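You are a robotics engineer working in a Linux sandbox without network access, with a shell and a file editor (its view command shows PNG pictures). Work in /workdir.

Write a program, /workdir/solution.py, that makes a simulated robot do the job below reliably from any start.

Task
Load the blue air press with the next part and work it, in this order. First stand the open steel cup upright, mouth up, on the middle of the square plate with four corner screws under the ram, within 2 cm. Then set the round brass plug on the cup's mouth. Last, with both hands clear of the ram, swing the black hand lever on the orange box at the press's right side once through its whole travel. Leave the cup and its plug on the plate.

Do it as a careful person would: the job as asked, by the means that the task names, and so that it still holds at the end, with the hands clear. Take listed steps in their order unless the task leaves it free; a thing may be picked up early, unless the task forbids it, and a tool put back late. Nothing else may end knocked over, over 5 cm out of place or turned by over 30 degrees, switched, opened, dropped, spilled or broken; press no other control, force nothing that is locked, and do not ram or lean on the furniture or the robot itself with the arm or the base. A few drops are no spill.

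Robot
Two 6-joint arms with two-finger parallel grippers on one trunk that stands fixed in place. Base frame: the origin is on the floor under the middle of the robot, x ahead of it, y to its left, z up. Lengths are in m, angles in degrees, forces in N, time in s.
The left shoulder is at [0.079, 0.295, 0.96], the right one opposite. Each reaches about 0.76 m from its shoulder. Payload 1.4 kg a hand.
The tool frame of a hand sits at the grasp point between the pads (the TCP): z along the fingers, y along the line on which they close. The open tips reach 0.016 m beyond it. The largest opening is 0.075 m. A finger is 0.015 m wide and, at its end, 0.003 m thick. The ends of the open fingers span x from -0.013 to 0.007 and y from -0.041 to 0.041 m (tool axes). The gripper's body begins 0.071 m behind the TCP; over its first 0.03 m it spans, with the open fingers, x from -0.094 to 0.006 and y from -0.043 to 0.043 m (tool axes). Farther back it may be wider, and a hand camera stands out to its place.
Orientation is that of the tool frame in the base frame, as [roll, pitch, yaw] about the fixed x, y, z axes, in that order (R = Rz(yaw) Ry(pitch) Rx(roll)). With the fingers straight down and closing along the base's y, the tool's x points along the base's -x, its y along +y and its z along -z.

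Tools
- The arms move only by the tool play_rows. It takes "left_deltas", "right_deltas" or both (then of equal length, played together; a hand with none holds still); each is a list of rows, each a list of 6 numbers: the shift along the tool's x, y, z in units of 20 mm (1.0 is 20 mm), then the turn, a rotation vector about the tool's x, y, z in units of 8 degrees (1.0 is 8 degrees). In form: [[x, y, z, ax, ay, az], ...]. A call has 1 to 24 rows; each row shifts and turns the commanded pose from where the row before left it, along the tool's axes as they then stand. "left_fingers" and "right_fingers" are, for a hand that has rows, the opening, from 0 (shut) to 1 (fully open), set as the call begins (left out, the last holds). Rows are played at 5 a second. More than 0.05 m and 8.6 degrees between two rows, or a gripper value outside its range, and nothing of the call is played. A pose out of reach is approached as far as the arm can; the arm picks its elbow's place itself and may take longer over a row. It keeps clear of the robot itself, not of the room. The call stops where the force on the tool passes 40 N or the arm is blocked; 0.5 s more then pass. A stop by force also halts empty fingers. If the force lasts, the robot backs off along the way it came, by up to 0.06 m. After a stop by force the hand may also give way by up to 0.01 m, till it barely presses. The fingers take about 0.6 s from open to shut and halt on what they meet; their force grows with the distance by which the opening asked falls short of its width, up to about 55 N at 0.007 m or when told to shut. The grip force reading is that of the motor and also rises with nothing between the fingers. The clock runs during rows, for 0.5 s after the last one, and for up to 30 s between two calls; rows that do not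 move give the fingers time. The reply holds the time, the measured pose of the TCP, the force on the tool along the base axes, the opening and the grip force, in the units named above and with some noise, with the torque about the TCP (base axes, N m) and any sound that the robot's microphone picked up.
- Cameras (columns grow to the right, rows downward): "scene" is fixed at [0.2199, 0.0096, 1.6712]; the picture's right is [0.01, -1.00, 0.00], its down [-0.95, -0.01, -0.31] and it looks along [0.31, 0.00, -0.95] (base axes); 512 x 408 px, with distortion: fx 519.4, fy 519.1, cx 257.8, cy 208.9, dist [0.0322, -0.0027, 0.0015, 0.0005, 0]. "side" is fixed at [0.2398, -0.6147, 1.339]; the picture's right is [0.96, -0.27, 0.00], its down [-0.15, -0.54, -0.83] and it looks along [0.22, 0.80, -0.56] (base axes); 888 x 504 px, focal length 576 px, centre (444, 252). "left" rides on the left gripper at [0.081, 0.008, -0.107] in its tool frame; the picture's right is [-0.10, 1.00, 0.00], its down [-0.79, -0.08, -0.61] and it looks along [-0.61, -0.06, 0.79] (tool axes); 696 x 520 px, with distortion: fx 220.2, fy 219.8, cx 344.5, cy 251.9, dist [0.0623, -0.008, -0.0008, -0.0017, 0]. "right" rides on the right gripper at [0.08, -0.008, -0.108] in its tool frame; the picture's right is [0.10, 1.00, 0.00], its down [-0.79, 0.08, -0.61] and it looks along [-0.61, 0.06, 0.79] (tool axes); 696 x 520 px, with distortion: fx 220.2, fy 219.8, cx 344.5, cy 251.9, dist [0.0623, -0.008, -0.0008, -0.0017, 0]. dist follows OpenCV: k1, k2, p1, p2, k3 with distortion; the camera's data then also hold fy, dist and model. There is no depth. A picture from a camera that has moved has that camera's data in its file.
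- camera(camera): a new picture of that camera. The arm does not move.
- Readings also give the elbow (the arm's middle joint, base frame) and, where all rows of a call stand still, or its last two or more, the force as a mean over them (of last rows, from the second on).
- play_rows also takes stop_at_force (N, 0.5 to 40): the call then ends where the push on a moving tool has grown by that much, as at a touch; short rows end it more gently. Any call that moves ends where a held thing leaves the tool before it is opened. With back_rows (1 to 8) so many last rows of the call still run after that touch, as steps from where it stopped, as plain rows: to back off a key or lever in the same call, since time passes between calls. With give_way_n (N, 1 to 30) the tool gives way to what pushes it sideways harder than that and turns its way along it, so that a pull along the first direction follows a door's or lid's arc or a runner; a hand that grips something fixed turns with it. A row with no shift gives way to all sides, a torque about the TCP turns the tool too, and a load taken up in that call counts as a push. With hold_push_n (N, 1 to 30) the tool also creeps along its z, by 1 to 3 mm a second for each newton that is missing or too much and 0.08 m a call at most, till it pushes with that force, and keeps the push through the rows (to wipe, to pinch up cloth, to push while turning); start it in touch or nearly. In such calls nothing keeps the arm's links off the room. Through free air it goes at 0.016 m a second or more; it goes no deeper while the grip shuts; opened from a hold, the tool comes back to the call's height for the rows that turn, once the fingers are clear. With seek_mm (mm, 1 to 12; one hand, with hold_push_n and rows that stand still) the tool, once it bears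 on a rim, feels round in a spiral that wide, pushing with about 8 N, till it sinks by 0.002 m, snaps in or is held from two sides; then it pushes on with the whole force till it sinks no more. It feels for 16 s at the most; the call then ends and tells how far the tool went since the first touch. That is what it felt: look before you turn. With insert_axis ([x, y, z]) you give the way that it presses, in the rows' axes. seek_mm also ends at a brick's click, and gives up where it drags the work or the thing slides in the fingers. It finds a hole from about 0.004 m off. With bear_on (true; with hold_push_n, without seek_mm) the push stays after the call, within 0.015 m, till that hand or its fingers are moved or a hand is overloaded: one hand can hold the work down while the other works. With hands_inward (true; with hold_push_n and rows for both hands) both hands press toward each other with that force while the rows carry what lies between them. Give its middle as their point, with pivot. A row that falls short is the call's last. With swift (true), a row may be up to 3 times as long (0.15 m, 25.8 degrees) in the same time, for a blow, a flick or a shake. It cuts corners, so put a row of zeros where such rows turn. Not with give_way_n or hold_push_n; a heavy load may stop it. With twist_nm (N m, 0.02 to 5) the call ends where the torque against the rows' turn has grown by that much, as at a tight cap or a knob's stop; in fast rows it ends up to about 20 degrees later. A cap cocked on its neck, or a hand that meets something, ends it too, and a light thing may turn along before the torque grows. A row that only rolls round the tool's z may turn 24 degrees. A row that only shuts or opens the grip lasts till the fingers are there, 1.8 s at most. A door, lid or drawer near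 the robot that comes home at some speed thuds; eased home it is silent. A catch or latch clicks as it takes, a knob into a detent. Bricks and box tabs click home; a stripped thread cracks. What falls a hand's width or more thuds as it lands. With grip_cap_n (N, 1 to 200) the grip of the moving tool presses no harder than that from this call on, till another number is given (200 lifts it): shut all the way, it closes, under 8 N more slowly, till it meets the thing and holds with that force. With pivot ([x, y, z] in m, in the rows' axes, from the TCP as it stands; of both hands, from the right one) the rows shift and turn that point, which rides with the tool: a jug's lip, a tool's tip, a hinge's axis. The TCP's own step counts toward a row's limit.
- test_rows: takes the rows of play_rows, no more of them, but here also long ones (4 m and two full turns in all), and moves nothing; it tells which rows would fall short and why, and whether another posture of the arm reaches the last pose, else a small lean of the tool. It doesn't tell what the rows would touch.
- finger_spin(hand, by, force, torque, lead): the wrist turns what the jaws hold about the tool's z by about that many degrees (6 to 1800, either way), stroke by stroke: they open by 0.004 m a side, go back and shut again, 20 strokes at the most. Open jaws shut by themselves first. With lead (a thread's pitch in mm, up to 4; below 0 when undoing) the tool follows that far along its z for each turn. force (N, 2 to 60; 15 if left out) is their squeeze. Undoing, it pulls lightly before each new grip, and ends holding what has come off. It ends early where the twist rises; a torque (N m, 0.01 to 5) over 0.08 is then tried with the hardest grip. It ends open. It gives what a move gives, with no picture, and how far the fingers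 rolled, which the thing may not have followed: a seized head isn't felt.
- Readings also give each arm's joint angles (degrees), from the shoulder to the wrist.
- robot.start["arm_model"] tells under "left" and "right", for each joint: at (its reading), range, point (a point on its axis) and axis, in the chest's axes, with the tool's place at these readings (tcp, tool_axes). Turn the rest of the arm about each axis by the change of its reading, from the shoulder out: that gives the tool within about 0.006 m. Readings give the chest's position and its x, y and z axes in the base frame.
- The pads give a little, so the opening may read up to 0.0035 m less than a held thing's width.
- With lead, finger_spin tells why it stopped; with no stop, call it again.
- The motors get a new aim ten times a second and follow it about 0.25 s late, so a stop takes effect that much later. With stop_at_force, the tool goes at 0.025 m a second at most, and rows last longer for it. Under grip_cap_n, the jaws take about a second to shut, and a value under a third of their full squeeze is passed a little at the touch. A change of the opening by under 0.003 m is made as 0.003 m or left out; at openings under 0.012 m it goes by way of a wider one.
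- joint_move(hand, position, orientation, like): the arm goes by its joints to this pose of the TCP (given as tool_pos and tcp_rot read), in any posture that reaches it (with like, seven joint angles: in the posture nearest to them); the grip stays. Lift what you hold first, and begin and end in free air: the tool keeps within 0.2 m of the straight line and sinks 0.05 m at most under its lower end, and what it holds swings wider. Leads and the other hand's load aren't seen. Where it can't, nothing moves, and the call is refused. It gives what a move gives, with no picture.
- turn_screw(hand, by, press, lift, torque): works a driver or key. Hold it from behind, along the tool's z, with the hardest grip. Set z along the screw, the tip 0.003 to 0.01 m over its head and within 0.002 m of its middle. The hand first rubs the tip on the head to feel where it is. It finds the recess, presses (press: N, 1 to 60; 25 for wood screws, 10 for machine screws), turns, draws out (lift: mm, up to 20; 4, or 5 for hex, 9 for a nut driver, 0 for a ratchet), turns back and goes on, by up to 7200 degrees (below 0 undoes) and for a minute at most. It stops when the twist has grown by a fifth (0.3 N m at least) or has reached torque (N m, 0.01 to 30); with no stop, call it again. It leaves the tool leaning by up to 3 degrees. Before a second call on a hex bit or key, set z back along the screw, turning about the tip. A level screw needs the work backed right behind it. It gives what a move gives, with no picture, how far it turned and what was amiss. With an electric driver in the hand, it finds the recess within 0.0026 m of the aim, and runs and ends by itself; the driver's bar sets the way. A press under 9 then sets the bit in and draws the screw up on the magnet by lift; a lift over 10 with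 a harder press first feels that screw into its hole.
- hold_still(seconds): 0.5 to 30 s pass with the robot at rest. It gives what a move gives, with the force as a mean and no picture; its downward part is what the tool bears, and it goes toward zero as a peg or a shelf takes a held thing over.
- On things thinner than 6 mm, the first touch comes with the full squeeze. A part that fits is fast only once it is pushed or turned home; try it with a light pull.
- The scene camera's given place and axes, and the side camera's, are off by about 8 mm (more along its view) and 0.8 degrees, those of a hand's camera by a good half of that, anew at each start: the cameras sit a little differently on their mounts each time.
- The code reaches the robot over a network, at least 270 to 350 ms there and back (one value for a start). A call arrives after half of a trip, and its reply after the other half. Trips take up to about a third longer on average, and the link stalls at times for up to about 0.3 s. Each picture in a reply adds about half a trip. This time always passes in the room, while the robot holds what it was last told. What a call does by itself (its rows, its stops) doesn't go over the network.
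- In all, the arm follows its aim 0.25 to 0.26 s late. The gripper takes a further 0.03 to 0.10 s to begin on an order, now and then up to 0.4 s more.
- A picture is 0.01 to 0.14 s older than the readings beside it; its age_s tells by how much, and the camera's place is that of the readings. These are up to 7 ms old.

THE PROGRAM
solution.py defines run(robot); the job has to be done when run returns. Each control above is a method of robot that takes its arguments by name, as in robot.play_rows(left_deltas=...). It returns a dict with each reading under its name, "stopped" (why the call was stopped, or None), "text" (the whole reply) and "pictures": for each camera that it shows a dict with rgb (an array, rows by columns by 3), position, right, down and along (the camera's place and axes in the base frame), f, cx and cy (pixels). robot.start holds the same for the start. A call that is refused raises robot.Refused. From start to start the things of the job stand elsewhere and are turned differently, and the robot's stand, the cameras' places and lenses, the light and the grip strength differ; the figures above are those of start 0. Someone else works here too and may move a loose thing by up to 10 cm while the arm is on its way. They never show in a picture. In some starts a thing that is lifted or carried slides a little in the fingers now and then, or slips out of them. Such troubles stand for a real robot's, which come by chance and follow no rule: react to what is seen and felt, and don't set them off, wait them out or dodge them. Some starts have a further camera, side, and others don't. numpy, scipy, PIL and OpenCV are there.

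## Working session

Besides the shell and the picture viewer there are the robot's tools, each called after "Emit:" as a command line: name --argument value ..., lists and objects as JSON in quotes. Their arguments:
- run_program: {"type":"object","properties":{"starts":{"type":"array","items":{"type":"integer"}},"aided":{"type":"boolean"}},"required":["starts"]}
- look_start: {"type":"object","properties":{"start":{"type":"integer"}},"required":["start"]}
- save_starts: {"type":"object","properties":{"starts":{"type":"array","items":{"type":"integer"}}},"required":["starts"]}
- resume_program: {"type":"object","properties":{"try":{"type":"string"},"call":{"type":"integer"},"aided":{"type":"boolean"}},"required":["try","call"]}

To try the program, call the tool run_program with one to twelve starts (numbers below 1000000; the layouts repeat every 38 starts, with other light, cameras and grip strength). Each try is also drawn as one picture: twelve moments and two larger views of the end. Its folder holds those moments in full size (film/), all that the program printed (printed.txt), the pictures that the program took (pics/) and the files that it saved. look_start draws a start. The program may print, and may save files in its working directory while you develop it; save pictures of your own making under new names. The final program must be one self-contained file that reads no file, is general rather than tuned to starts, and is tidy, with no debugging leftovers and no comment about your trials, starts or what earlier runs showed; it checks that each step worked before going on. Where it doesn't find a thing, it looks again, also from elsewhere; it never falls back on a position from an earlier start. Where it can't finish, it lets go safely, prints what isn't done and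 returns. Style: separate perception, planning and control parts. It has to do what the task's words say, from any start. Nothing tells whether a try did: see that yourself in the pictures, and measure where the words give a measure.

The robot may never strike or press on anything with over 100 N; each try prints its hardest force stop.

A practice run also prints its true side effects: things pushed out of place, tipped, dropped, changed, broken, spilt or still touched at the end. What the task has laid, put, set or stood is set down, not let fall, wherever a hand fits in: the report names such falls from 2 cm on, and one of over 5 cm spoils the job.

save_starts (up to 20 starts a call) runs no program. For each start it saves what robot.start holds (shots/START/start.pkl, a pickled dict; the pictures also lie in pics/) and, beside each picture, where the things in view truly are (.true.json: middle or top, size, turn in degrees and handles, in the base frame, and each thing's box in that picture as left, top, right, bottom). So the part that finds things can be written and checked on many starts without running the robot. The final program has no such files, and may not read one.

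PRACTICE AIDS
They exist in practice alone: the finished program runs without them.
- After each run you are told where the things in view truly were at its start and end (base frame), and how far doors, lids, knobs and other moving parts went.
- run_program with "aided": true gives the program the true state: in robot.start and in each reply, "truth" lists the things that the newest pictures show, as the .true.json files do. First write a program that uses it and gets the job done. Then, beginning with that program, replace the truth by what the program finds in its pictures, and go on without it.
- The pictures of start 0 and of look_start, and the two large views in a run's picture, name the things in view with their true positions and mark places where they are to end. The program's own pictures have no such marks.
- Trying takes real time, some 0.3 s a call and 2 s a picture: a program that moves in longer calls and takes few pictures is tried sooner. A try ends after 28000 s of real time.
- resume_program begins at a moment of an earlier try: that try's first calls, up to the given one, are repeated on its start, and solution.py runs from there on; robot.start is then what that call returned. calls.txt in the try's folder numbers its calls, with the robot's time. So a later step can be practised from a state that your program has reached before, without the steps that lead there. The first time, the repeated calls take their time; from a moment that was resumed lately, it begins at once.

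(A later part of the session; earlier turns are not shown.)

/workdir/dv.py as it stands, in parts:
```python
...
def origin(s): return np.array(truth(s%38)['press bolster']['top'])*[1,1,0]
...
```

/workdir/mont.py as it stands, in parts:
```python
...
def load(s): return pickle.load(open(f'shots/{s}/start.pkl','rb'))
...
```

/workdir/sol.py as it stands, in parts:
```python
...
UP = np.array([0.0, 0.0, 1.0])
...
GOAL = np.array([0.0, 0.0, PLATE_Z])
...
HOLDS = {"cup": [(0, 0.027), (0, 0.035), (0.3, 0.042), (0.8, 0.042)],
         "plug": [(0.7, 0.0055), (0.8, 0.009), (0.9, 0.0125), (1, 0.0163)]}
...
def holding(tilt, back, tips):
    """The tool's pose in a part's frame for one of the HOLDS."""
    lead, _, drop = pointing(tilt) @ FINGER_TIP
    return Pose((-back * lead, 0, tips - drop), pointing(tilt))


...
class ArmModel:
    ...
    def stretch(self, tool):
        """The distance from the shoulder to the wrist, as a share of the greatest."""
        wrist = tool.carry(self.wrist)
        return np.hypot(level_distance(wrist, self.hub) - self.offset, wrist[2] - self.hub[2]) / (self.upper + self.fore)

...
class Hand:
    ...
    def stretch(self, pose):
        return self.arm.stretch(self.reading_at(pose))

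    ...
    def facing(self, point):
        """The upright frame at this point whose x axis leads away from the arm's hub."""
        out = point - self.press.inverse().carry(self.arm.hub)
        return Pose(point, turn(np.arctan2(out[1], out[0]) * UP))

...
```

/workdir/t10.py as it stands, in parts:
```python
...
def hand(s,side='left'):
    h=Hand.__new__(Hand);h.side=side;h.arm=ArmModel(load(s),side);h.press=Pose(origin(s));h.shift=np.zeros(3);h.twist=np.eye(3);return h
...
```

```bash
cd /workdir && cp final.py solution.py; cut -c1-170 runs/024_start123/trace.txt
```

```text
1 t4.3 l at [ 279.6  330.8 1000.2] tilt 19.8 F [0.9 1.1 0.7] gap 75.0 0.0 
2 t8.8 r at [ 279.6 -330.9 1000.5] tilt 19.5 F [1.4 1.2 1.3] gap 75.0 0.0 
3 press [602.5  32.3   0. ] 0.7224413426712588
4 t13.6 l at [-232.5  180.2 1026.6] tilt 41.7 F [-2.3  2.1 -2.4] gap 75.0 0.0 
5    look l at [-244.6  161.1 1018.9] shift [-11.8 -18.5  -7.8] twist [-1.6  4.7  0.3] sh 0.77
5        cup [-99.4 195.4 779.7] lean 0.3 sh 0.82 err [1.5 0.4 1.6] true tilt 0
5        plug [-101.4  193.6  836.3] lean 14.3 sh 0.34 err [-124.1   11.1   56. ] true tilt 0
5 hue [-0.01, 0.01]
5        plug [ 19.8 183.6 779.9] lean 0.0 sh 0.68 err [-0.2  0.6 -0.1] true tilt 0
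5 hue [0.55, nan]
5 grip -10.0 35.0 [ 0.   0.  44.1]
6 t21.0 l at [-169.7  204.   917.3] tilt 34.9 F [-4.8 -0.3 -1.1] gap 75.0 0.0 
7    look l at [-169.3  201.4  917.9] shift [-11.3 -21.1  -7.3] twist [-2.4  4.7  0.1] sh 0.80
7        cup [-99.6 195.4 780.1] lean 0.1 sh 0.83 err [1.3 0.3 2. ] true tilt 0
8 t24.2 l at [-140.7  205.9  868.7] tilt 36.0 F [-1.4 -0.2  1.9] gap 75.0 0.0 
9 t25.6 l at [-143.4  204.2  864.8] tilt 35.8 F [0.9 0.6 1.3] gap 75.0 0.0 
10    look l at [-142.9  206.3  864.4] shift [-10.9 -18.7  -7.7] twist [-2.5  4.7  0.3] sh 0.78
10        cup [-99.7 194.7 780.4] lean 0.1 sh 0.79 err [ 1.4 -0.3  2.3] true tilt 0
11 t28.4 l at [-128.3  200.8  834.3] tilt 35.4 F [-4.5  1.3  0.3] gap 75.0 0.1 
12 t29.9 l at [-121.8  197.8  836.5] tilt 36.0 F [-5.2  1.6  0.5] gap 75.0 0.0 
13    look l at [-121.3  198.7  836.2] shift [-10.6 -17.6  -8.3] twist [-2.4  4.7  0.3] sh 0.77
13        cup [-99.8 195.1 780.6] lean 0.1 sh 0.77 err [1.3 0.1 2.5] true tilt 0
14 t34.1 l at [-99.5 193.7 823.9] tilt 35.9 F [-3.8  1.3  1. ] gap 75.0 0.1 
15 t35.5 l at [-98.8 194.4 823.9] tilt 35.9 F [-3.3  0.3  0.4] gap 75.0 0.1 
16    look l at [-98.7 194.3 823.2] shift [-10.5 -17.5  -9.1] twist [-2.4  4.5  0.2] sh 0.74
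16        cup [-99.5 195.4 779.8] lean 0.1 sh 0.72 err [1.4 0.3 1.7] true tilt 0
17 t38.8 l at [-98.6 195.  823.2] tilt 36.0 F [-0.8  0.1  0.7] gap 67.6 53.9 
18 t42.7 l at [-97.5 195.4 855.4] tilt 35.6 F [ -2.2   0.9 -12.1] gap 67.6 53.9 
19    look l at [-99.5 195.  851.9] shift [-12.7 -17.6 -12.8] twist [-2.5  5.   0.3] sh 0.74
19       held cup [-101.4  195.2  808.6] lean 0.8 sh 0.67 err [1.1 0.  2.5] true tilt 1
20 t58.6 l at [ -1.1  -1.3 837.7] tilt 34.9 F [ 5.8 -2.1 -0.1] gap 67.6 54.3 
21    look l at [  2.6   9.7 838. ] shift [ -9.1  -6.4 -12.8] twist [-1.3  5.2  0.3] sh 0.61
21       held cup [  1.1  10.8 794.4] lean 0.5 sh 0.66 err [1.  1.5 1.3] true tilt 1
22 t63.5 l at [  9.8   7.9 866.1] tilt 36.2 F [ 9.2 -4.  -9.9] gap 67.6 54.2 
23    look l at [  8.3   6.4 861.1] shift [-10.1  -7.  -17.6] twist [-1.2  5.5  0.2] sh 0.65
23       held cup [  8.4   6.8 817.4] lean 1.9 sh 0.72 err [0.3 0.9 1.3] true tilt 2
24 t70.6 l at [ -8.4   1.1 832. ] tilt 31.7 F [-0.5  0.2 -0.6] gap 67.5 53.8 
25    look l at [ -7.4   2.1 838. ] shift [ -9.1  -5.8 -11.8] twist [-1.2  5.2  0.3] sh 0.62
25       held cup [ -9.3   2.6 794.1] lean 0.4 sh 0.74 err [0.7 1.8 1. ] true tilt 0
26 t73.5 l at [ -5.5   1.5 842. ] tilt 32.5 F [-4.3  2.6 -0.8] gap 75.0 0.1 
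27 t77.0 l at [-48.1  22.1 918.6] tilt 32.7 F [ 7.5 -3.5  0.7] gap 75.0 0.0 
28 t81.0 l at [-228.6  178.8 1039.9] tilt 42.8 F [ 2.2 -2.   2.5] gap 75.0 0.1 
29    look l at [-230.4  165.1 1041.5] shift [-10.9 -19.2 -10.2] twist [-1.6  4.7 -0.3] sh 0.80
29        cup [ -7.4  -0.  794. ] lean 0.0 sh 0.92 err [ 2.6 -1.1  0.9] true tilt 0
29        plug [ -9.1  -1.3 850.7] lean 8.5 sh 0.34 err [ -27.5 -184.5   70.6] true tilt 0
29 hue [-0.03, -0.01]
29        plug [ 19.8 183.5 779.5] lean 0.0 sh 0.72 err [-0.2  0.5 -0.5] true tilt 0
29 hue [0.56, 0.63]
29 grip -9.0 35.0 [-2.4  0.  22.6]
30 t88.1 l at [-15.5 186.7 889.2] tilt 35.7 F [-7.2  0.3 -0.6] gap 75.0 0.0 
31    look l at [-16.2 188.6 891.5] shift [-11.7 -17.1  -8. ] twist [-2.4  4.7  0. ] sh 0.64
31        plug [ 21.1 183.9 779.1] lean 0.2 sh 0.78 err [ 1.1  0.9 -0.9] true tilt 0
31 hue [0.58, 0.61]
32 t91.3 l at [ 10.5 187.7 831.8] tilt 35.0 F [-7.2  0.8  1. ] gap 75.0 0.1 
33    look l at [ 10.7 188.5 830.9] shift [-11.5 -16.2  -9.2] twist [-2.4  4.7 -0. ] sh 0.70
33        plug [ 20.6 184.4 779.5] lean 0.3 sh 0.79 err [ 0.6  1.4 -0.5] true tilt 0
33 hue [0.52, 0.63]
34 t95.6 l at [ 17.8 185.8 802.5] tilt 35.1 F [-7.5  1.3  1.1] gap 75.0 0.1 
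35    look l at [ 17.9 186.9 803.3] shift [-11.6 -14.7  -8.6] twist [-2.3  4.7  0.4] sh 0.71
35        plug [ 20.1 183.2 780.4] lean 0.4 sh 0.77 err [0.1 0.2 0.4] true tilt 0
35 hue [0.42, 0.61]
36 t98.3 l at [ 17.9 186.4 803.2] tilt 35.1 F [-5.8  1.4  1.3] gap 75.0 0.1 
37 t99.8 l at [ 19.1 182.2 803.5] tilt 35.3 F [-5.5  1.4  0.3] gap 75.0 0.2 
38    look l at [ 19.5 182.9 803.4] shift [-11.2 -13.7  -8.7] twist [-2.2  4.7  0.4] sh 0.71
38        plug [ 19.8 183.4 780.5] lean 0.3 sh 0.73 err [-0.2  0.4  0.5] true tilt 0
38 hue [0.42, 0.61]
39 t102.9 l at [ 20.8 183.2 803.9] tilt 35.3 F [-0.8  0.6  1.5] gap 60.8 54.3 
40 t106.0 l at [ 18.9 183.1 826.7] tilt 34.1 F [ 3.5 -1.  -6.3] gap 60.8 54.3 
41    look l at [ 17.4 183.2 824. ] shift [-12.5 -13.2 -11.5] twist [-2.3  5.2  0.4] sh 0.66
41       held plug [ 16.5 183.2 800.6] lean 1.4 sh 0.77 err [-0.2  1.2  0.6] true tilt 2
42 t109.0 l at [ 21.5  90.2 876. ] tilt 40.7 F [ 6.  -2.6  0.4] gap 0.0 41.2 stopped in row 6 (left hand): the held thing left the tool; the commanded pose is now the mea
42 SETBACK the left arm was stopped in row 6 (left hand): the held thing left the tool
43 t111.3 l at [ 19.6  91.3 872.1] tilt 40.2 F [ 2.1 -0.9  0.5] gap 75.0 0.1 
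44 t114.8 l at [-25.  104.8 947.9] tilt 40.1 F [ 8.2 -2.7  1.1] gap 75.0 0.0 
45 t118.7 l at [-228.9  179.8 1037.1] tilt 42.4 F [ 3.1 -0.6  2.1] gap 75.0 0.1 
46    look l at [-227.2  172.4 1038.9] shift [-11.1 -20.   -9.6] twist [-1.6  4.8 -0.2] sh 0.79
46        cup [ -7.9  -0.1 794.2] lean 0.0 sh 0.90 err [ 2.2 -1.1  1.1] true tilt 0
46        plug [ -7.9   0.1 851.7] lean 6.0 sh 0.33 err [ -19.4 -150.9   71.6] true tilt 0
46 hue [-0.04, -0.01]
46        plug [ 14.7 149.1 777.5] lean 0.2 sh 0.66 err [ 2.7 -0.9 -2.5] true tilt 0
46 hue [0.59, 0.64]
46 grip -27.0 35.0 [-2.4  0.  22.6]
47 t125.6 l at [-18.2 164.4 885.2] tilt 35.5 F [-7.3  0.5 -0.8] gap 75.0 0.0 
48    look l at [-18.8 168.1 888.2] shift [-11.4 -16.3  -6.6] twist [-2.1  5.   0.2] sh 0.69
48        plug [ 12.8 150.1 779.6] lean 0.1 sh 0.82 err [ 0.8  0.1 -0.4] true tilt 0
48 hue [0.51, 0.63]
49 t128.8 l at [  0.2 158.3 836. ] tilt 34.8 F [-6.8  1.5  0.7] gap 75.0 0.0 
50 t130.2 l at [  4.3 155.9 833.9] tilt 35.0 F [-7.2  1.7 -0. ] gap 75.0 0.0 
51    look l at [  4.6 159.3 833.3] shift [-11.3 -12.6  -7.6] twist [-2.1  5.1  0.5] sh 0.64
51        plug [ 12.5 149.8 780. ] lean 0.3 sh 0.78 err [ 0.5 -0.2 -0. ] true tilt 0
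51 hue [0.47, 0.62]
52 t134.9 l at [ 10.8 152.1 809. ] tilt 34.7 F [-3.8  1.8  2.6] gap 75.0 0.2 
53 t136.5 l at [ 12.2 152.1 808.6] tilt 35.0 F [-3.   1.9  4.1] gap 74.9 0.1 
54 t138.2 l at [ 13.6 152.  808.7] tilt 35.3 F [0.6 2.6 4.6] gap 74.9 0.0 
55 t139.9 l at [ 14.9 152.5 807.3] tilt 36.2 F [4.1 1.8 5.3] gap 74.9 0.2 
56 t141.6 l at [ 15.1 152.8 806.3] tilt 37.2 F [4.5 2.2 5.2] gap 74.8 0.0 
57    look l at [ 16.  154.9 805. ] shift [-10.4 -10.3  -9. ] twist [-1.9  4.9  0.4] sh 0.66
57        plug [ 12.5 150.2 779.1] lean 0.4 sh 0.71 err [ 0.5  0.3 -0.9] true tilt 0
57 hue [0.38, 0.62]
58 t144.7 l at [ 15.7 154.6 805. ] tilt 36.4 F [-3.9  3.1  3.9] gap 74.8 0.0 
59 t146.6 l at [ 15.8 154.  805.2] tilt 35.8 F [2.6 2.7 3.3] gap 74.8 0.0 
60 t148.4 l at [ 15.6 153.5 805.2] tilt 36.4 F [6.3 3.2 5.1] gap 74.8 0.1 
61 t150.0 l at [ 14.5 153.5 804.9] tilt 35.8 F [-4.   3.9  3.3] gap 74.6 0.0 
62 t151.7 l at [ 14.6 153.1 805.1] tilt 36.2 F [7.2 3.  4.3] gap 74.6 0.1 
63    look l at [ 15.5 154.4 805.7] shift [-9.3 -8.7 -8.3] twist [-1.7  4.7  0.8] sh 0.65
63        plug [ 12.7 150.1 778.9] lean 0.3 sh 0.72 err [ 0.6  0.1 -1.1] true tilt 0
63 hue [0.4, 0.61]
64 t154.8 l at [ 14.4 154.1 805.5] tilt 36.0 F [0.1 5.1 3.9] gap 74.5 0.0 
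65 t156.4 l at [ 14.3 153.6 805.6] tilt 36.5 F [7.8 4.6 4.9] gap 74.5 0.0 
66 t158.2 l at [ 13.4 153.5 804.7] tilt 35.9 F [-1.6  6.   4.6] gap 74.3 0.0 
67 t159.8 l at [ 13.7 153.  804.8] tilt 36.0 F [6.  5.3 5.9] gap 74.3 0.1 
68 t161.5 l at [ 13.  152.4 805. ] tilt 36.5 F [7.3 6.  5.9] gap 74.3 0.0 
69    look l at [ 13.8 154.2 805.8] shift [-8.5 -6.9 -7.6] twist [-1.6  4.5  0.8] sh 0.67
69        plug [ 12.6 150.1 779. ] lean 0.3 sh 0.70 err [ 0.6  0.2 -1. ] true tilt 0
69 hue [0.4, 0.62]
70 t164.8 l at [  7.4 149.6 801.6] tilt 35.4 F [6.4 4.6 5.6] gap 61.0 53.5 
71 t167.8 l at [-21.1 151.  807.3] tilt 29.0 F [ 2.2  2.4 -6.6] gap 61.0 53.3 
72    look l at [-23.7 148.2 805.7] shift [-11.2  -9.5  -9.2] twist [-1.8  5.1  1.1] sh 0.70
72       held plug [-23.4 147.1 782.8] lean 6.7 sh 0.78 err [-0.1  0.8 -0.2] true tilt 7
73 t170.9 l at [-41.2 125.  834.1] tilt 27.0 F [-4.2  0.5 -6. ] gap 61.0 54.0 
74    look l at [-41.7 121.3 836.2] shift [-11.6 -12.8  -7.5] twist [-1.7  5.3  0.9] sh 0.73
74       held plug [-43.1 119.2 813.5] lean 10.6 sh 0.62 err [-0.1  0.4  0.4] true tilt 11
75 SOUND None thud
75 t175.1 l at [  0.9   5.8 949. ] tilt 42.9 F [ 0.4  0.4 -0.2] gap 0.0 38.9 stopped in row 12 (left hand): the held thing left the tool; the commanded pose is now the me
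75 SETBACK the left arm was stopped in row 12 (left hand): the held thing left the tool
76 t177.4 l at [  1.3   6.2 948.8] tilt 43.0 F [-0.1  0.1  0.3] gap 75.0 0.1 
77 t180.9 l at [ -41.4   26.  1023.1] tilt 42.6 F [ 4.9 -1.9  1.1] gap 75.0 0.1 
78 t183.5 l at [-172.1    0.9 1033.2] tilt 41.6 F [ 5.8 -3.5  2.9] gap 75.0 0.1 
79    look l at [-167.1    2.5 1029.1] shift [ -6.4 -10.9 -11.6] twist [0.2 5.4 0.3] sh 0.76
79        cup [ -8.6  -0.7 793.5] lean 0.1 sh 0.85 err [ 1.3 -0.7  0.4] true tilt 0
79        plug [ -8.8  -1.3 849.7] lean 16.1 sh 0.36 err [-31.7 -98.5  54.3] true tilt 0
79 hue [-0.01, 0.01]
79        plug [ 21.6  98.5 792. ] lean 0.1 sh 0.72 err [ 1.6  0.5 -3. ] true tilt 0
79 hue [0.59, 0.53]
79 grip -17.0 35.0 [-2.4  0.  22.6]
80 t191.1 l at [-13.2 106.1 904.7] tilt 36.0 F [-7.   1.4 -0.7] gap 75.0 0.1 
81    look l at [-17.7 101.7 908. ] shift [-11.1 -14.8  -8.7] twist [-1.5  5.2  0.1] sh 0.71
81        plug [ 20.1  98.7 794.8] lean 0.1 sh 0.81 err [ 0.1  0.7 -0.2] true tilt 0
81 hue [0.5, 0.61]
82 t194.3 l at [ 11.1 104.5 851.7] tilt 35.2 F [-8.6  2.  -0.2] gap 75.0 0.3 
83 t195.8 l at [ 10.3 102.9 849. ] tilt 34.9 F [-4.4  1.4  0.3] gap 75.0 0.0 
84    look l at [ 10.8 105.9 849.2] shift [-10.8 -11.5  -8.9] twist [-1.6  5.3  0.3] sh 0.71
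84        plug [ 20.1  98.9 795.1] lean 0.0 sh 0.84 err [0.1 0.9 0.1] true tilt 0
84 hue [0.48, 0.6]
85 t200.4 l at [ 19.8 100.7 818. ] tilt 34.8 F [-9.1  2.6  0.8] gap 75.0 0.1 
86 t201.9 l at [ 19.8  99.1 818.2] tilt 35.0 F [ 2.1 -0.2  1.1] gap 75.0 0.1 
87 t203.3 l at [ 18.8  99.4 814.9] tilt 34.9 F [ 6.  -1.   1.4] gap 74.9 0.1 
88 t204.8 l at [ 18.6  99.5 815.3] tilt 35.1 F [ 7.3 -1.8  0.3] gap 75.0 0.0 
89 t206.3 l at [ 18.5  99.6 815.4] tilt 35.2 F [ 8.2 -1.9 -0. ] gap 75.0 0.1 
90    look l at [ 18.5 100.6 813.7] shift [-10.6 -10.5 -10.4] twist [-1.6  5.4  0.3] sh 0.67
90        plug [ 19.8  99.  794.9] lean 0.2 sh 0.81 err [-0.2  1.  -0.1] true tilt 0
90 hue [0.34, 0.57]
91 t209.0 l at [ 17.  100.5 814.2] tilt 35.0 F [ 8.6 -1.7 -1.6] gap 75.0 0.2 
92 t210.5 l at [ 16.7 100.4 814.3] tilt 35.0 F [ 3.7 -0.4 -1.9] gap 75.0 0.0 
93 t212.0 l at [ 15.  100.4 814.4] tilt 34.6 F [ 2.1  0.1 -2.5] gap 75.0 0.1 
94 t213.6 l at [ 15.9  98.6 820.4] tilt 34.4 F [-5.2  1.9 -0.6] gap 75.0 0.1 
95 t215.1 l at [ 17.2  98.5 822.1] tilt 34.7 F [-6.4  2.3 -0.2] gap 75.0 0.1 
96    look l at [ 17.5  98.1 822.3] shift [-10.4 -10.6 -10.3] twist [-1.6  5.3  0.3] sh 0.70
96        plug [ 20.1  98.9 794.7] lean 0.2 sh 0.81 err [ 0.1  0.9 -0.3] true tilt 0
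96 hue [0.41, 0.59]
97 t217.8 l at [ 17.9  98.7 822.1] tilt 34.8 F [-2.1  0.5  1.3] gap 75.0 0.0 
98 t219.4 l at [ 19.6  99.2 821.8] tilt 35.2 F [ 2.3 -0.8  1.6] gap 75.0 0.1 
99 t221.1 l at [ 17.8 100.4 817.7] tilt 35.0 F [ 1.4 -0.7  1.5] gap 75.0 0.0 
100    look l at [ 17.3  98.2 818. ] shift [-11.2 -12.5 -10.1] twist [-1.6  5.3  0.1] sh 0.68
100        plug [ 20.1  98.9 794.9] lean 0.3 sh 0.80 err [ 0.   0.9 -0.1] true tilt 0
100 hue [0.38, 0.56]
101 t224.2 l at [ 17.3  98.7 817.6] tilt 35.1 F [ 2.2 -0.9  1.5] gap 60.5 53.8 
102 t227.1 l at [ 12.5  99.7 822.4] tilt 33.5 F [-0.6 -0.6 -7.6] gap 60.5 53.8 
103    look l at [ 11.9 100.6 819.5] shift [-11.9 -11.2 -13.2] twist [-1.6  5.7  0.4] sh 0.68
103       held plug [ 12.9 100.  796.8] lean 1.7 sh 0.84 err [-0.8  1.  -0.2] true tilt 2
104 t230.0 l at [ 16.3 100.4 845.1] tilt 33.6 F [-0.7 -0.1 -6.8] gap 60.5 53.8 
105    look l at [ 16.2  99.5 846.2] shift [-11.6 -11.8 -12.6] twist [-1.5  5.6  0.3] sh 0.70
105       held plug [ 17.7  99.1 823.6] lean 1.0 sh 0.75 err [-0.1  1.   0.6] true tilt 1
106 t234.0 l at [ -9.9  -2.7 921.2] tilt 36.8 F [-2.6  1.  -4.5] gap 60.5 53.6 
107    look l at [ -7.9   0.3 919.8] shift [ -9.7  -8.9 -14. ] twist [-1.   5.3  0.2] sh 0.65
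107       held plug [ -5.4  -1.2 897.1] lean 2.0 sh 0.72 err [ 0.2  1.  -0.9] true tilt 1
107        cup [-10.1  -0.  794.1] lean 0.5 sh 0.77 err [-0.2  0.2  1. ] true tilt 0
108 t238.3 l at [-15.3   3.7 884.3] tilt 34.0 F [ 0.4 -0.9 -2.5] gap 60.5 53.7 
109    look l at [-15.8   2.7 885. ] shift [-10.2  -9.9 -13.2] twist [-1.1  5.3  0.1] sh 0.69
109       held plug [-14.8   2.4 862.6] lean 1.0 sh 0.61 err [-0.7  1.2 -0.4] true tilt 2
109        cup [ -9.8   0.4 794.4] lean 0.7 sh 0.79 err [-0.   0.7  1.3] true tilt 0
109 lined [-3.3 -0.5  1.5]
110 t242.4 l at [-12.7   0.9 882.6] tilt 34.2 F [-0.4 -0.4 -2.6] gap 60.5 54.1 
111    look l at [-12.8   0.7 882.7] shift [-10.5  -9.7 -13.3] twist [-1.1  5.2  0.1] sh 0.68
111       held plug [-11.5   0.4 860.4] lean 0.9 sh 0.59 err [-0.5  1.2 -0.6] true tilt 2
111        cup [ -9.8   0.4 794.4] lean 0.8 sh 0.78 err [-0.1  0.8  1.3] true tilt 0
111 lined [ 0.5 -0.8 -0.9]
111 RES before [-1. -1. 47.] tilt 2 cup [-10.   0.]
112 t247.5 l at [-10.3  -1.2 875.3] tilt 34.6 F [ 6.  -3.   3.7] gap 60.5 53.7 
112 landed [ 3.7 -1.4 -8.2]
112 RES down [ 2. -3. 41.] tilt 1 cup [-10.   0.]
113 t250.1 l at [-12.6   1.8 894.7] tilt 34.2 F [ 4.8 -3.1 -3.2] gap 60.5 53.9 
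114    look l at [-12.7   1.8 894. ] shift [-10.2  -9.4 -13.7] twist [-1.1  5.3  0.1] sh 0.66
114       held plug [-11.3   1.  871.5] lean 0.7 sh 0.62 err [-0.3  1.  -0.5] true tilt 2
115 t253.9 l at [-14.5   1.  888.5] tilt 34.5 F [-0.9 -0.2 -3.6] gap 60.5 53.9 
116    look l at [-14.5   0.5 888.8] shift [-10.1  -9.8 -13.5] twist [-1.1  5.3  0. ] sh 0.67
116       held plug [ -9.4  -2.4 857.9] lean 6.6 sh 0.46 err [ 2.4  0.2 -4.2] true tilt 1
116        cup [ -9.9   0.7 794.6] lean 0.7 sh 0.80 err [-0.2  1.   1.5] true tilt 0
116 lined [ 3.8 -2.6 -3.5]
117 t258.2 l at [-11.5   2.5 881.2] tilt 29.6 F [12.8 -7.3 -2.3] gap 60.5 54.4 
118    look l at [-14.1   2.9 881.3] shift [-12.5  -9.2 -13.5] twist [-1.1  5.4  0.3] sh 0.64
118       held plug [-14.1   2.7 853.1] lean 4.4 sh 0.71 err [ 0.6  0.4 -2. ] true tilt 5
118        cup [-10.2   0.5 794.8] lean 0.7 sh 0.79 err [-0.4  0.8  1.7] true tilt 0
118 lined [-2.5  0.2 -8.6]
119 t262.5 l at [-12.1   4.1 885.9] tilt 29.2 F [12.  -6.2 -3.4] gap 60.5 54.2 
120    look l at [-13.8   4.3 885.8] shift [-13.9  -8.9 -14.2] twist [-1.1  5.4  0.4] sh 0.64
120       held plug [-14.5   4.6 857.8] lean 5.1 sh 0.59 err [-0.7  0.2 -1.2] true tilt 6
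120        cup [-10.    0.1 794.5] lean 0.6 sh 0.78 err [-0.2  0.3  1.4] true tilt 0
120 lined [-4.1  2.  -3.5]
121 t266.0 l at [-24.1   7.6 887.4] tilt 25.5 F [-3.3  1.9 -7.3] gap 60.5 53.7 
122    look l at [-23.8  10.2 894.8] shift [-15.6  -5.6  -0.3] twist [-2.   3.3  0.7] sh 0.65
122       held plug [-25.   10.8 866.9] lean 6.4 sh 0.67 err [-0.9  1.2 -2.2] true tilt 6
122        cup [-10.4   0.4 795.6] lean 0.4 sh 0.78 err [-0.5  0.5  2.5] true tilt 0
123 t282.9 l at [ -0.4 170.1 818.2] tilt 35.1 F [ 0.7 -0.2 -2. ] gap 60.5 53.8 
124 t284.9 l at [  6.1 168.7 824.7] tilt 36.5 F [-2.1  0.4 -1.1] gap 75.0 0.0 
125 t288.4 l at [-39.4 177.3 907.2] tilt 38.7 F [ 5.8 -1.  -0.4] gap 75.0 0.0 
125 SETBACK the left arm could not reach its aim
126 t290.3 l at [-39.5 177.3 907.2] tilt 38.7 F [ 4.8 -1.2 -0.4] gap 75.0 0.0 
127 t293.8 l at [-94.7 188.2 986.7] tilt 38.8 F [ 5.2 -1.5  1.1] gap 75.0 0.1 
128 t297.3 l at [-174.2    3.4 1035.7] tilt 42.3 F [-3.4  3.  -2.6] gap 75.0 0.0 
129    look l at [-164.9   -1.3 1025.2] shift [ -6.3 -10.2 -10.8] twist [0.2 5.3 0.3] sh 0.79
129        cup [ -8.5  -0.3 793.6] lean 0.2 sh 0.82 err [ 1.4 -0.3  0.5] true tilt 0
129        plug [ -9.3  -1.2 849.9] lean 15.7 sh 0.36 err [ -17.1 -160.5   69.5] true tilt 0
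129 hue [-0.01, 0.01]
129        plug [  2.5 160.6 780. ] lean 0.1 sh 0.76 err [-2.6  0.6  0. ] true tilt 0
129 hue [0.6, nan]
129 grip -11.0 35.0 [-2.4  0.  22.6]
130 t304.5 l at [-24.1 162.1 891.9] tilt 34.8 F [-7.4  0.6 -0.8] gap 75.0 0.1 
131    look l at [-29.1 156.  895.6] shift [-11.3 -16.3  -7.2] twist [-1.9  5.2  0. ] sh 0.65
131        plug [  5.3 160.6 779.6] lean 0.0 sh 0.78 err [ 0.3  0.6 -0.4] true tilt 0
131 hue [0.6, 0.59]
132 t307.6 l at [ -1.1 160.  837.2] tilt 34.7 F [-8.   1.6  0.6] gap 75.0 0.1 
133 t309.0 l at [  0.1 161.1 835.8] tilt 35.1 F [ 3.1 -0.2  0.8] gap 75.0 0.1 
134 t310.5 l at [ -8.1 162.7 824.1] tilt 33.9 F [ 6.9 -1.4 -0.8] gap 75.0 0.1 
135 t312.0 l at [ -6.8 162.6 828. ] tilt 34.0 F [-3.8  0.6 -1.4] gap 75.0 0.0 
136 t313.5 l at [ -3.3 162.1 833.8] tilt 34.3 F [-2.3  0.3 -1.4] gap 75.0 0.0 
137    look l at [ -3.7 162.8 832.2] shift [-11.8 -15.1  -8.6] twist [-2.1  5.   0.2] sh 0.63
137        plug [  4.8 160.8 780.4] lean 0.2 sh 0.81 err [-0.3  0.8  0.4] true tilt 0
137 hue [0.54, 0.62]
138 t317.8 l at [  2.1 161.6 813.7] tilt 34.8 F [-5.5  0.9  1.2] gap 75.0 0.1 
139 t319.7 l at [  3.8 161.4 807.8] tilt 34.8 F [-7.3  1.6  1.3] gap 75.0 0.0 
140 t321.1 l at [  6.2 161.2 807.8] tilt 35.4 F [ 0.  -0.1  1.3] gap 75.0 0.1 
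141 t322.8 l at [  1.9 161.1 800.6] tilt 35.0 F [ 2.9 -0.6  0.8] gap 75.0 0.0 
142 t324.3 l at [  1.7 161.5 800.1] tilt 35.0 F [-0.9 -0.1  0.9] gap 75.0 0.1 
143    look l at [  3.  161.9 798.9] shift [-10.5 -14.5  -9.8] twist [-2.   4.6  0.3] sh 0.72
143        plug [  5.5 160.7 779.5] lean 0.6 sh 0.77 err [ 0.3  0.7 -0.5] true tilt 0
143 hue [0.4, 0.59]
144 t327.0 l at [  3.  161.9 799.2] tilt 35.4 F [ 0.6  0.  -0.7] gap 75.0 0.0 
145 t328.5 l at [  2.8 161.4 799.5] tilt 35.4 F [ 1.4  0.1 -1.6] gap 75.0 0.0 
146 t329.9 l at [  2.4 161.3 799.8] tilt 35.3 F [-2.   0.3 -1.7] gap 75.0 0.0 
147 t331.4 l at [  1.1 161.9 799.7] tilt 34.8 F [-2.2  0.2 -1.9] gap 75.0 0.0 
148 t332.9 l at [  3.  161.3 802.8] tilt 34.9 F [-4.6  0.8 -1. ] gap 75.0 0.1 
149    look l at [  3.  161.8 802.6] shift [-10.5 -13.7 -10.5] twist [-2.1  4.6  0.4] sh 0.71
149        plug [  5.7 160.6 779.3] lean 0.6 sh 0.75 err [ 0.6  0.6 -0.7] true tilt 0
149 hue [0.43, 0.59]
150 t336.2 l at [  3.1 161.8 802.4] tilt 35.0 F [ 0.3 -0.  -0.5] gap 60.5 54.3 
151 t339.2 l at [ -1.6 163.4 837.3] tilt 34.7 F [ 0.3  0.  -6.8] gap 60.5 53.9 
152    look l at [ -3.3 162.2 836.5] shift [-12.2 -14.6 -12.3] twist [-2.1  5.1  0.4] sh 0.60
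152       held plug [ -0.5 161.3 813.1] lean 0.1 sh 0.77 err [0.5 0.3 0.1] true tilt 1
153 t344.0 l at [-15.9   4.8 924. ] tilt 35.7 F [-11.    5.3  -7. ] gap 60.3 53.1 
154    look l at [-13.1  10.2 923. ] shift [ -9.4  -9.3 -13.3] twist [-0.9  5.5  0.3] sh 0.69
154       held plug [ -9.7   9.  890.1] lean 4.3 sh 0.61 err [ 0.5  0.2 -1. ] true tilt 4
154        cup [-10.   -0.4 794.3] lean 0.4 sh 0.75 err [-0.1 -0.2  1.2] true tilt 0
155 t348.0 l at [ -9.5  -2.  887.7] tilt 30.1 F [10.3 -5.  -1. ] gap 60.3 52.3 
156    look l at [-13.   -0.2 887.3] shift [-12.9  -7.3 -14.1] twist [-1.1  5.3  0.4] sh 0.65
156       held plug [-12.4  -0.5 854.2] lean 0.5 sh 0.69 err [-0.4  1.4 -0.8] true tilt 1
156        cup [-10.    0.5 794.6] lean 0.8 sh 0.74 err [-0.3  0.9  1.5] true tilt 0
156 lined [ 0.4 -2.  -7.1]
157 t352.4 l at [-11.2   1.6 889.9] tilt 30.3 F [11.8 -6.6 -1.5] gap 60.3 52.9 
158    look l at [-12.6   0.3 889.6] shift [-14.3  -8.1 -14.3] twist [-1.   5.4  0.4] sh 0.63
158       held plug [-12.3   0.  853.9] lean 0.4 sh 0.68 err [-0.3  1.  -1.1] true tilt 1
158        cup [-10.2   0.2 794.7] lean 0.6 sh 0.76 err [-0.4  0.4  1.6] true tilt 0
158 lined [ 0.2 -1.1 -7.6]
158 RES before [-2. -1. 41.] tilt 1 cup [-10.   0.]
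159 t356.8 l at [-13.2   2.6 886.7] tilt 29.4 F [-3.8  1.4 -1.5] gap 60.3 53.4 
159 landed [ -1.9   0.7 -10.5]
159 RES down [-3.  2. 41.] tilt 2 cup [-10.   0.]
160 t358.9 l at [-12.9   2.7 886.9] tilt 29.5 F [-6.2  2.7 -1.8] gap 75.0 0.1 
161 t362.4 l at [-61.6  27.7 960. ] tilt 29.1 F [ 7.1 -4.2  2.6] gap 75.0 0.1 
161 RES RELEASED [-1.  1. 39.] tilt 12 cup [-10.   0.]
162 t366.2 l at [-232.2  180.3 1019. ] tilt 42.8 F [ 2.6 -1.9  2.1] gap 75.0 0.1 
163    look l at [-228.8  168.3 1023.4] shift [-10.9 -19.9  -9.9] twist [-1.6  4.8 -0.3] sh 0.80
163        cup [ -7.7  -1.4 794.3] lean 0.1 sh 0.81 err [ 2.3 -1.3  1.2] true tilt 0
163        plug [ -9.8  -0.2 851.6] lean 9.7 sh 0.73 err [ 2.8 -2.2 -1.6] true tilt 12
163 hue [0.39, 0.63]
164 t372.1 l at [-41.5  19.9 947.3] tilt 42.6 F [-6.5  3.5 -2.1] gap 75.0 0.1 
165    look l at [-38.3  29.1 944.5] shift [ -7.5 -10.3 -12.9] twist [-0.7  5.2  0.2] sh 0.74
165        plug [-11.7   1.  851.7] lean 11.2 sh 0.81 err [ 0.9 -1.4 -1.6] true tilt 12
165 hue [0.44, 0.65]
165        cup [ -9.9  -0.8 794.5] lean 0.3 sh 0.82 err [-0.1 -0.7  1.4] true tilt 0
165 seen [-0.1  0.5 68. ] 11.2
166 t375.6 l at [-86.4  52.6 960.7] tilt 40.1 F [ 5.7 -2.6  0.9] gap 75.0 0.1 
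167 t379.1 l at [-232.7  178.2 1021.1] tilt 43.6 F [ 1.5 -1.9  1. ] gap 75.0 0.0 
168 t382.6 r at [-187.  -277.9  886.5] tilt 29.0 F [-4.2 -1.8 -0.4] gap 75.0 0.0 
169 t384.0 r at [-175.3 -275.1  890.4] tilt 29.8 F [-4.4 -1.5 -0.6] gap 75.0 0.1 
170    look r at [-185.2 -298.2  896.9] shift [-10.  -23.2   7. ] twist [-1.1 -3.1  3.6] sh 0.74
170        lever [  -9.4 -274.5  690.3] lean 65.3 sh 0.87 
170 lever -25.001668221662328
171 t390.9 r at [-137.6 -275.4  811.2] tilt 30.0 F [-3. -1.  1.] gap 55.0 0.0 
172    look r at [-137.9 -275.2  811.5] shift [-10.5 -23.2   7.7] twist [-1.1 -3.1  3.5] sh 0.65
172        lever [  -9.4 -275.2  690.9] lean 65.3 sh 0.91 
172 lever -25.164052918113804
173 t394.4 r at [-130.5 -275.   777. ] tilt 30.0 F [-4.9 -0.4  2. ] gap 55.0 0.0 
174 t396.1 r at [-118.5 -274.1  743.5] tilt 29.9 F [-5.5 -0.6  2.2] gap 55.0 0.1 
175 t398.1 r at [-116.2 -276.2  744. ] tilt 30.1 F [-3.5 -0.6  1.9] gap 25.5 54.1 
176    look l at [-236.8  168.7 1023.3] shift [-11.2 -19.7 -10.1] twist [-1.6  4.7 -0.3] sh 0.83
176        plug [-10.5   1.3 852.2] lean 10.1 sh 0.72 err [ 2.  -0.9 -0.9] true tilt 12
176 hue [0.36, 0.63]
176        cup [ -7.2  -1.9 794.1] lean 0.1 sh 0.91 err [ 2.8 -1.8  1. ] true tilt 0
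177 TRUE LEVER 25.0
177 SOUND None click
177 t404.8 r at [-116.8 -276.1  650.8] tilt 30.0 F [ 2.3  0.6 -1. ] gap 25.5 54.2 stopped in row 17 (right hand): the force on the tool changed by as much as was asked; t
177 lever 21.115352797864297
178 SOUND None snap
178 t406.8 r at [-116.6 -276.   650.5] tilt 30.2 F [ 1.7  0.5 -0.1] gap 54.5 0.0 
179 t408.9 r at [-159.4 -277.4  693.2] tilt 29.8 F [ 3.4  0.3 -3.6] gap 54.5 0.0 
180 t411.6 r at [-142.2 -274.8  809.4] tilt 29.5 F [-0.6 -0.4 -2.9] gap 54.5 0.1 
181    look r at [-142.  -273.5  808.4] shift [-10.3 -22.1   7. ] twist [-1.  -3.   3.7] sh 0.62
181        lever [ -10.  -273.3  690. ] lean 115.7 sh 0.74 
181 lever 25.72094636526144
182 t415.7 r at [-141.7 -274.   809.1] tilt 29.6 F [ 0.8  0.4 -2. ] gap 74.5 0.1 
183 t419.2 r at [-185.6 -274.3  894. ] tilt 30.4 F [ 3.8  0.  -0.9] gap 74.5 0.1 
184 t422.7 r at [-328.8 -359.1  997.7] tilt 19.7 F [ 0.2  0.8 -2.5] gap 74.5 0.0 
185 t425.8 l at [-321.7  296.4  986.7] tilt 19.5 F [-1.1 -1.1 -1.5] gap 75.0 0.0 
```

```bash
cd /workdir && cat q.py q2.py t10.py rp.py; python - <<'E'
import json,glob,re
L={}
for f in sorted(glob.glob('shots/*/pics/000_scene.true.json')+glob.glob('shots/*/pics/*scene*.true.json')):
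    s=int(f.split('/')[1]); t=json.load(open(f))
    t=t if isinstance(t,list) else t.get('things',t)
    for x in t:
        if x['name']=='press bolster': L[s]=x['top'][:2]
import collections
d=collections.defaultdict(list)
for s,v in sorted(L.items()): d[tuple(v)].append(s)
for k,v in sorted(d.items()): print(k,v)
E
```

```text
import pickle,sys,numpy as np
np.set_printoptions(precision=2,suppress=True,linewidth=200)
L=pickle.load(open(f'runs/{sys.argv[1]}/log.pkl','rb'))
for n in range(int(sys.argv[2]),int(sys.argv[3])+1):
    name,kw,r=L[n]
    if name=='camera': continue
    print(n,name,len(kw.get('left_deltas',[])),r['left_tool_pos'],r['left_tcp_rot'],r['left_joint angles'],r['left_ft_force'],r['stopped'],[l for l in r['text'].split('\n') if 'reach' in l])
import re,glob,pickle,numpy as np,sys
np.set_printoptions(precision=1,suppress=True,linewidth=200)
def vec(s): return np.array([float(x) for x in s.split()])
for d in sorted(sum([glob.glob(f'runs/{p}*') for p in sys.argv[1:]],[])):
    L=pickle.load(open(d+'/log.pkl','rb'));rows={}
    for l in open(d+'/trace.txt'):
        m=re.match(r'(\d+)\s+look l at \[(.*?)\]',l)
        if m: rows.setdefault(int(m[1]),{})['at']=vec(m[2])
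        m=re.match(r'(\d+)\s+(plug|cup) \[(.*?)\] lean (\S+) sh (\S+) err \[(.*?)\] true tilt (\S+)',l)
        if m: rows.setdefault(int(m[1]),{}).setdefault(m[2],(vec(m[3]),float(m[4]),float(m[5]),vec(m[6]),float(m[7])))
    for n,r in rows.items():
        if 'plug' in r and 'cup' in r and r['plug'][0][2]>840 and abs(r['plug'][3]).max()<8 and 915<r['at'][2]<960:
            T={t['name']:t for t in L[n][2]['truth']}
            rel=(np.array(T['brass end plug']['centre'])-T['steel housing']['centre'])*1000
            est=rel+r['plug'][3]-r['cup'][3]
            print(d[5:],n,'at',r['at'],'true',rel,r['plug'][4],'est',est,r['plug'][1],'|%.1f|'%np.hypot(*est[:2]),'sh',r['plug'][2])
from dv import *
np.set_printoptions(precision=1,suppress=True,linewidth=200)
class R: pass
def hand(s,side='left'):
    h=Hand.__new__(Hand);h.side=side;h.arm=ArmModel(load(s),side);h.press=Pose(origin(s));h.shift=np.zeros(3);h.twist=np.eye(3);return h
def desc(h,g,part):
    if g is None: return 'NONE'
    f=h.facing(part.position).R[:,0]
    t=180-g.tool.lean()
    return f"sw{np.degrees(np.arctan2(np.cross(f,g.heading)[2],f@g.heading)):.0f} t{t:.0f} tips{g.tool.carry(FINGER_TIP)[2]*1000:.1f} st{h.stretch(g.at(part)):.3f}"
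if __name__=='__main__':
  for s in (0,1,2,4,7,8,15,16,18,19,25,29,34):
    T=truth(s);O=origin(s);h=hand(s)
    cup=Pose(np.array(T['steel housing']['centre'])-O-0.03*UP);plug=Pose(np.array(T['brass end plug']['centre'])-O-0.011*UP)
    t0=time.time()
    g=plan_grip(h,CUP,cup,GOAL,[plug.carry(PLUG.hull)]);c=Pose(GOAL)
    g2=plan_grip(h,PLUG,plug,GOAL+SEAT_HEIGHT*UP,[c.carry(CUP.hull)])
    t1=time.time()-t0
    pl=Pose(GOAL+[0,0,0.0575],turn([0.19,0,0]));g3=plan_grip(h,PLUG,pl,GOAL+SEAT_HEIGHT*UP,[c.carry(CUP.hull)])
    c2=Pose(GOAL+[0.054,-0.057,0]);g4=plan_grip(h,CUP,c2,GOAL,[])
    p2=Pose((0.028,0.117,0.7912),turn([-0.47,0,0]));g5=plan_grip(h,PLUG,p2,GOAL+SEAT_HEIGHT*UP,[c.carry(CUP.hull)])
    p3=Pose((0.0,0.07,0.795));g6=plan_grip(h,PLUG,p3,GOAL+SEAT_HEIGHT*UP,[c.carry(CUP.hull)])
    print(s,O[:2]*1000,'%.1fs'%t1,desc(h,g,cup),desc(h,g2,plug),'cocked '+desc(h,g3,pl),'far '+desc(h,g4,c2),'lean '+desc(h,g5,p2),'adj '+desc(h,g6,p3),sep=' | ')
from dv import *
import sol
class Fake:
    class Refused(Exception): pass
    def __init__(s,L): s.L=L;s.start=L[0][2];s.i=0
    def __getattr__(s,name):
        def f(**kw):
            s.i+=1
            if s.i>=len(s.L): raise SystemExit
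            assert s.L[s.i][0]==name,(s.i,name,s.L[s.i][0])
            return s.L[s.i][2]
        return f
def replay(run):
    import glob
    d=f'runs/{run}'
    L=pickle.load(open(d+'/log.pkl','rb'));sol._ST.update(keep=True,n=0,out=[],truth={});sol._TR.clear()
    try: sol.run(Fake(L),save=False)
    except SystemExit: pass
    return L,list(sol._TR)
if __name__=='__main__':
    L,T=replay(sys.argv[1]);lo,hi=(int(a) for a in sys.argv[3:5]) if len(sys.argv)>3 else (0,999)
    T=[t for t in T if lo<=t[0]<=hi]
    if sys.argv[2]=='look':
        ims=[]
        for n,k,a in T:
            if k=='look': im=draw(a[1],press_outline(a[1]).points,z=1,flip=True);cv2.putText(im,str(n),(5,20),0,0.7,(255,255,0),2);ims.append(im)
        mont(ims,3,'v/a.png',1800)
    else:
        mont([zpart(a[1],a[2],a[3],80,3,f'{n} {a[0]} {a[4]:.2f}') for n,k,a in T if k=='part' and a[3] is not None],4,'v/a.png')
(0.56, 0.005) [2, 6, 13, 21]
(0.56, 0.055) [7, 11, 19, 30, 33]
(0.56, 0.105) [18, 27, 34, 35]
(0.61, 0.005) [17, 20, 23, 26, 36]
(0.61, 0.055) [0, 3, 9, 10, 14, 24, 28, 37, 38]
(0.61, 0.105) [5, 8, 12, 31, 32]
(0.66, 0.005) [15]
(0.66, 0.055) [4, 22, 25]
(0.66, 0.105) [1, 16, 29, 39]
```

```bash
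cd /workdir && python q.py 024_start123 104 122; python q.py 024_start123 153 160; python t10.py; cat > t12.py <<'E'
from t10 import *
for s in (2,17,0,15,4,1):
    h=hand(s)
    out=[]
    for tilt in range(25,66,5):
        out.append('%d:%.3f'%(tilt,h.stretch(h.facing(GOAL+0.067*UP)@holding(tilt,*HOLDS['plug'][0]))))
    print(s,origin(s)[:2],out)
E
python t12.py
```

```text
104 play_rows 5 [0.6303, 0.144, 0.8583] [176.1, 38.6, 161.6] [16.2, 51.9, 0.0, 63.1, 26.3, 92.5, -1.8] [-0.7, -0.1, -6.8] None []
106 play_rows 11 [0.6042, 0.0414, 0.9338] [175.5, 41.0, 150.4] [26.2, 51.3, 0.0, 48.2, 39.4, 92.2, -2.6] [-3.7, 1.8, -4.6] None []
108 play_rows 10 [0.5969, 0.045, 0.8983] [174.9, 38.2, 150.0] [26.4, 51.9, 0.0, 54.0, 35.7, 92.8, -2.8] [-0.1, -0.2, -2.9] None []
110 play_rows 10 [0.6001, 0.0431, 0.8958] [174.9, 38.3, 149.9] [26.4, 53.1, 0.0, 52.4, 36.1, 92.8, -2.8] [-8.8, 3.5, -4.0] None []
112 play_rows 15 [0.6027, 0.0409, 0.8886] [175.6, 38.7, 150.2] [26.3, 53.7, 0.0, 53.0, 34.3, 92.2, -2.7] [5.4, -2.2, 4.0] None []
113 play_rows 9 [0.6004, 0.0439, 0.908] [175.3, 38.3, 150.2] [26.2, 52.9, 0.0, 49.9, 38.7, 92.5, -2.8] [4.8, -3.1, -3.2] None []
115 play_rows 10 [0.5982, 0.0427, 0.9022] [175.3, 38.7, 150.3] [26.5, 51.9, 0.0, 53.2, 35.9, 92.7, -2.5] [-3.5, 0.7, -3.3] None []
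117 play_rows 11 [0.6011, 0.0446, 0.8947] [175.7, 33.8, 151.2] [26.2, 60.7, 0.0, 36.4, 49.0, 92.9, -2.2] [9.2, -5.2, -3.1] None []
119 play_rows 11 [0.6029, 0.0456, 0.8994] [175.6, 33.4, 151.1] [26.1, 62.7, 0.0, 31.2, 52.4, 92.9, -2.3] [1.6, -0.8, -5.2] None []
121 play_rows 11 [0.5923, 0.0488, 0.9016] [175.7, 29.8, 151.0] [26.2, 68.5, 0.0, 18.1, 63.4, 92.9, -2.4] [-3.3, 1.9, -7.3] None ['left hand out of reach, approached as far as the arm can: row 7 (row 7: the arm is stretched; short by 0.007 m and 0.0 degrees)']
153 play_rows 15 [0.5988, 0.0517, 0.9363] [174.4, 39.2, 149.9] [25.8, 50.3, 0.0, 48.7, 41.5, 92.9, -3.3] [-7.6, 2.7, -6.0] None []
155 play_rows 9 [0.6024, 0.0396, 0.901] [175.4, 34.4, 150.2] [26.6, 61.6, 0.0, 33.5, 50.3, 92.8, -2.6] [12.3, -5.8, -1.4] None []
157 play_rows 11 [0.6042, 0.0413, 0.904] [175.5, 34.4, 150.3] [26.3, 62.7, 0.0, 30.6, 52.1, 92.5, -2.8] [10.4, -4.3, -2.0] None []
159 play_rows 12 [0.6036, 0.0431, 0.901] [175.6, 33.6, 150.3] [26.1, 63.6, 0.0, 29.3, 53.3, 92.4, -3.0] [-8.7, 3.6, -3.0] None []
160 play_rows 5 [0.6039, 0.0432, 0.9012] [175.6, 33.7, 150.3] [26.1, 63.6, 0.0, 29.2, 53.3, 92.4, -3.0] [-6.3, 1.9, -1.8] None []
0 | [610.  55.] | 0.1s | sw0 t37 tips27.0 st0.634 | sw0 t39 tips5.5 st0.846 | cocked sw0 t43 tips9.0 st0.936 | far sw0 t55 tips27.0 st0.942 | lean sw0 t39 tips9.0 st0.854 | adj sw-15 t51 tips5.5 st0.779
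1 | [660. 105.] | 0.1s | sw0 t45 tips27.0 st0.600 | sw0 t45 tips5.5 st0.888 | cocked sw0 t49 tips9.0 st0.930 | far sw0 t63 tips42.0 st0.939 | lean sw0 t45 tips9.0 st0.904 | adj sw-30 t45 tips5.5 st0.924
2 | [560.   5.] | 0.1s | sw0 t35 tips27.0 st0.595 | sw0 t35 tips5.5 st0.800 | cocked sw0 t41 tips9.0 st0.924 | far sw0 t51 tips27.0 st0.933 | lean sw0 t35 tips5.5 st0.798 | adj sw-15 t37 tips5.5 st0.828
4 | [660.  55.] | 0.1s | sw0 t49 tips27.0 st0.600 | sw0 t49 tips5.5 st0.870 | cocked sw-15 t55 tips9.0 st0.933 | far sw0 t63 tips42.0 st0.966 | lean sw15 t49 tips9.0 st0.875 | adj sw-15 t51 tips9.0 st0.870
7 | [560.  55.] | 0.2s | sw0 t35 tips27.0 st0.548 | sw0 t35 tips16.3 st0.763 | cocked sw0 t35 tips9.0 st0.924 | far sw0 t45 tips27.0 st0.926 | lean sw0 t29 tips5.5 st0.839 | adj sw-15 t45 tips5.5 st0.731
8 | [610. 105.] | 0.2s | sw0 t35 tips27.0 st0.592 | sw0 t35 tips16.3 st0.840 | cocked sw0 t39 tips9.0 st0.929 | far sw0 t49 tips27.0 st0.943 | lean sw-15 t35 tips5.5 st0.903 | adj sw-30 t35 tips5.5 st0.898
15 | [660.   5.] | 0.1s | sw0 t53 tips27.0 st0.613 | sw0 t53 tips12.5 st0.851 | cocked sw0 t59 tips12.5 st0.934 | far NONE | lean sw30 t55 tips9.0 st0.872 | adj sw-15 t55 tips5.5 st0.875
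16 | [660. 105.] | 0.1s | sw0 t45 tips27.0 st0.657 | sw0 t45 tips5.5 st0.890 | cocked sw-15 t51 tips9.0 st0.925 | far sw0 t63 tips42.0 st0.939 | lean sw0 t45 tips9.0 st0.905 | adj sw-30 t45 tips5.5 st0.925
18 | [560. 105.] | 0.2s | sw0 t35 tips27.0 st0.509 | sw0 t35 tips16.3 st0.746 | cocked sw0 t35 tips9.0 st0.881 | far sw0 t39 tips27.0 st0.931 | lean sw-15 t35 tips5.5 st0.808 | adj sw-30 t35 tips5.5 st0.806
19 | [560.  55.] | 0.1s | sw0 t35 tips27.0 st0.496 | sw0 t35 tips5.5 st0.789 | cocked sw0 t35 tips9.0 st0.926 | far sw0 t45 tips27.0 st0.928 | lean sw-15 t35 tips5.5 st0.805 | adj sw-15 t45 tips5.5 st0.731
25 | [660.  55.] | 0.1s | sw0 t49 tips27.0 st0.688 | sw0 t49 tips5.5 st0.863 | cocked sw-15 t55 tips9.0 st0.933 | far sw0 t63 tips42.0 st0.966 | lean sw15 t49 tips9.0 st0.876 | adj sw-15 t51 tips9.0 st0.870
29 | [660. 105.] | 0.1s | sw0 t45 tips27.0 st0.639 | sw0 t45 tips16.3 st0.868 | cocked sw-15 t51 tips9.0 st0.925 | far sw0 t63 tips42.0 st0.939 | lean sw0 t45 tips9.0 st0.904 | adj sw-30 t45 tips5.5 st0.925
34 | [560. 105.] | 0.1s | sw0 t35 tips27.0 st0.626 | sw0 t35 tips5.5 st0.777 | cocked sw0 t35 tips9.0 st0.881 | far sw0 t39 tips27.0 st0.931 | lean sw-15 t35 tips5.5 st0.807 | adj sw-30 t35 tips5.5 st0.805
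2 [0.6 0. ] ['25:1.015', '30:0.972', '35:0.929', '40:0.886', '45:0.844', '50:0.803', '55:0.764', '60:0.728', '65:0.695']
17 [0.6 0. ] ['25:1.095', '30:1.052', '35:1.009', '40:0.966', '45:0.925', '50:0.884', '55:0.846', '60:0.810', '65:0.778']
0 [0.6 0.1] ['25:1.055', '30:1.011', '35:0.968', '40:0.926', '45:0.884', '50:0.843', '55:0.805', '60:0.769', '65:0.736']
15 [0.7 0. ] ['25:1.177', '30:1.134', '35:1.091', '40:1.049', '45:1.007', '50:0.967', '55:0.930', '60:0.895', '65:0.863']
4 [0.7 0.1] ['25:1.140', '30:1.097', '35:1.054', '40:1.011', '45:0.969', '50:0.929', '55:0.891', '60:0.856', '65:0.824']
1 [0.7 0.1] ['25:1.108', '30:1.064', '35:1.021', '40:0.979', '45:0.937', '50:0.897', '55:0.859', '60:0.823', '65:0.791']
```

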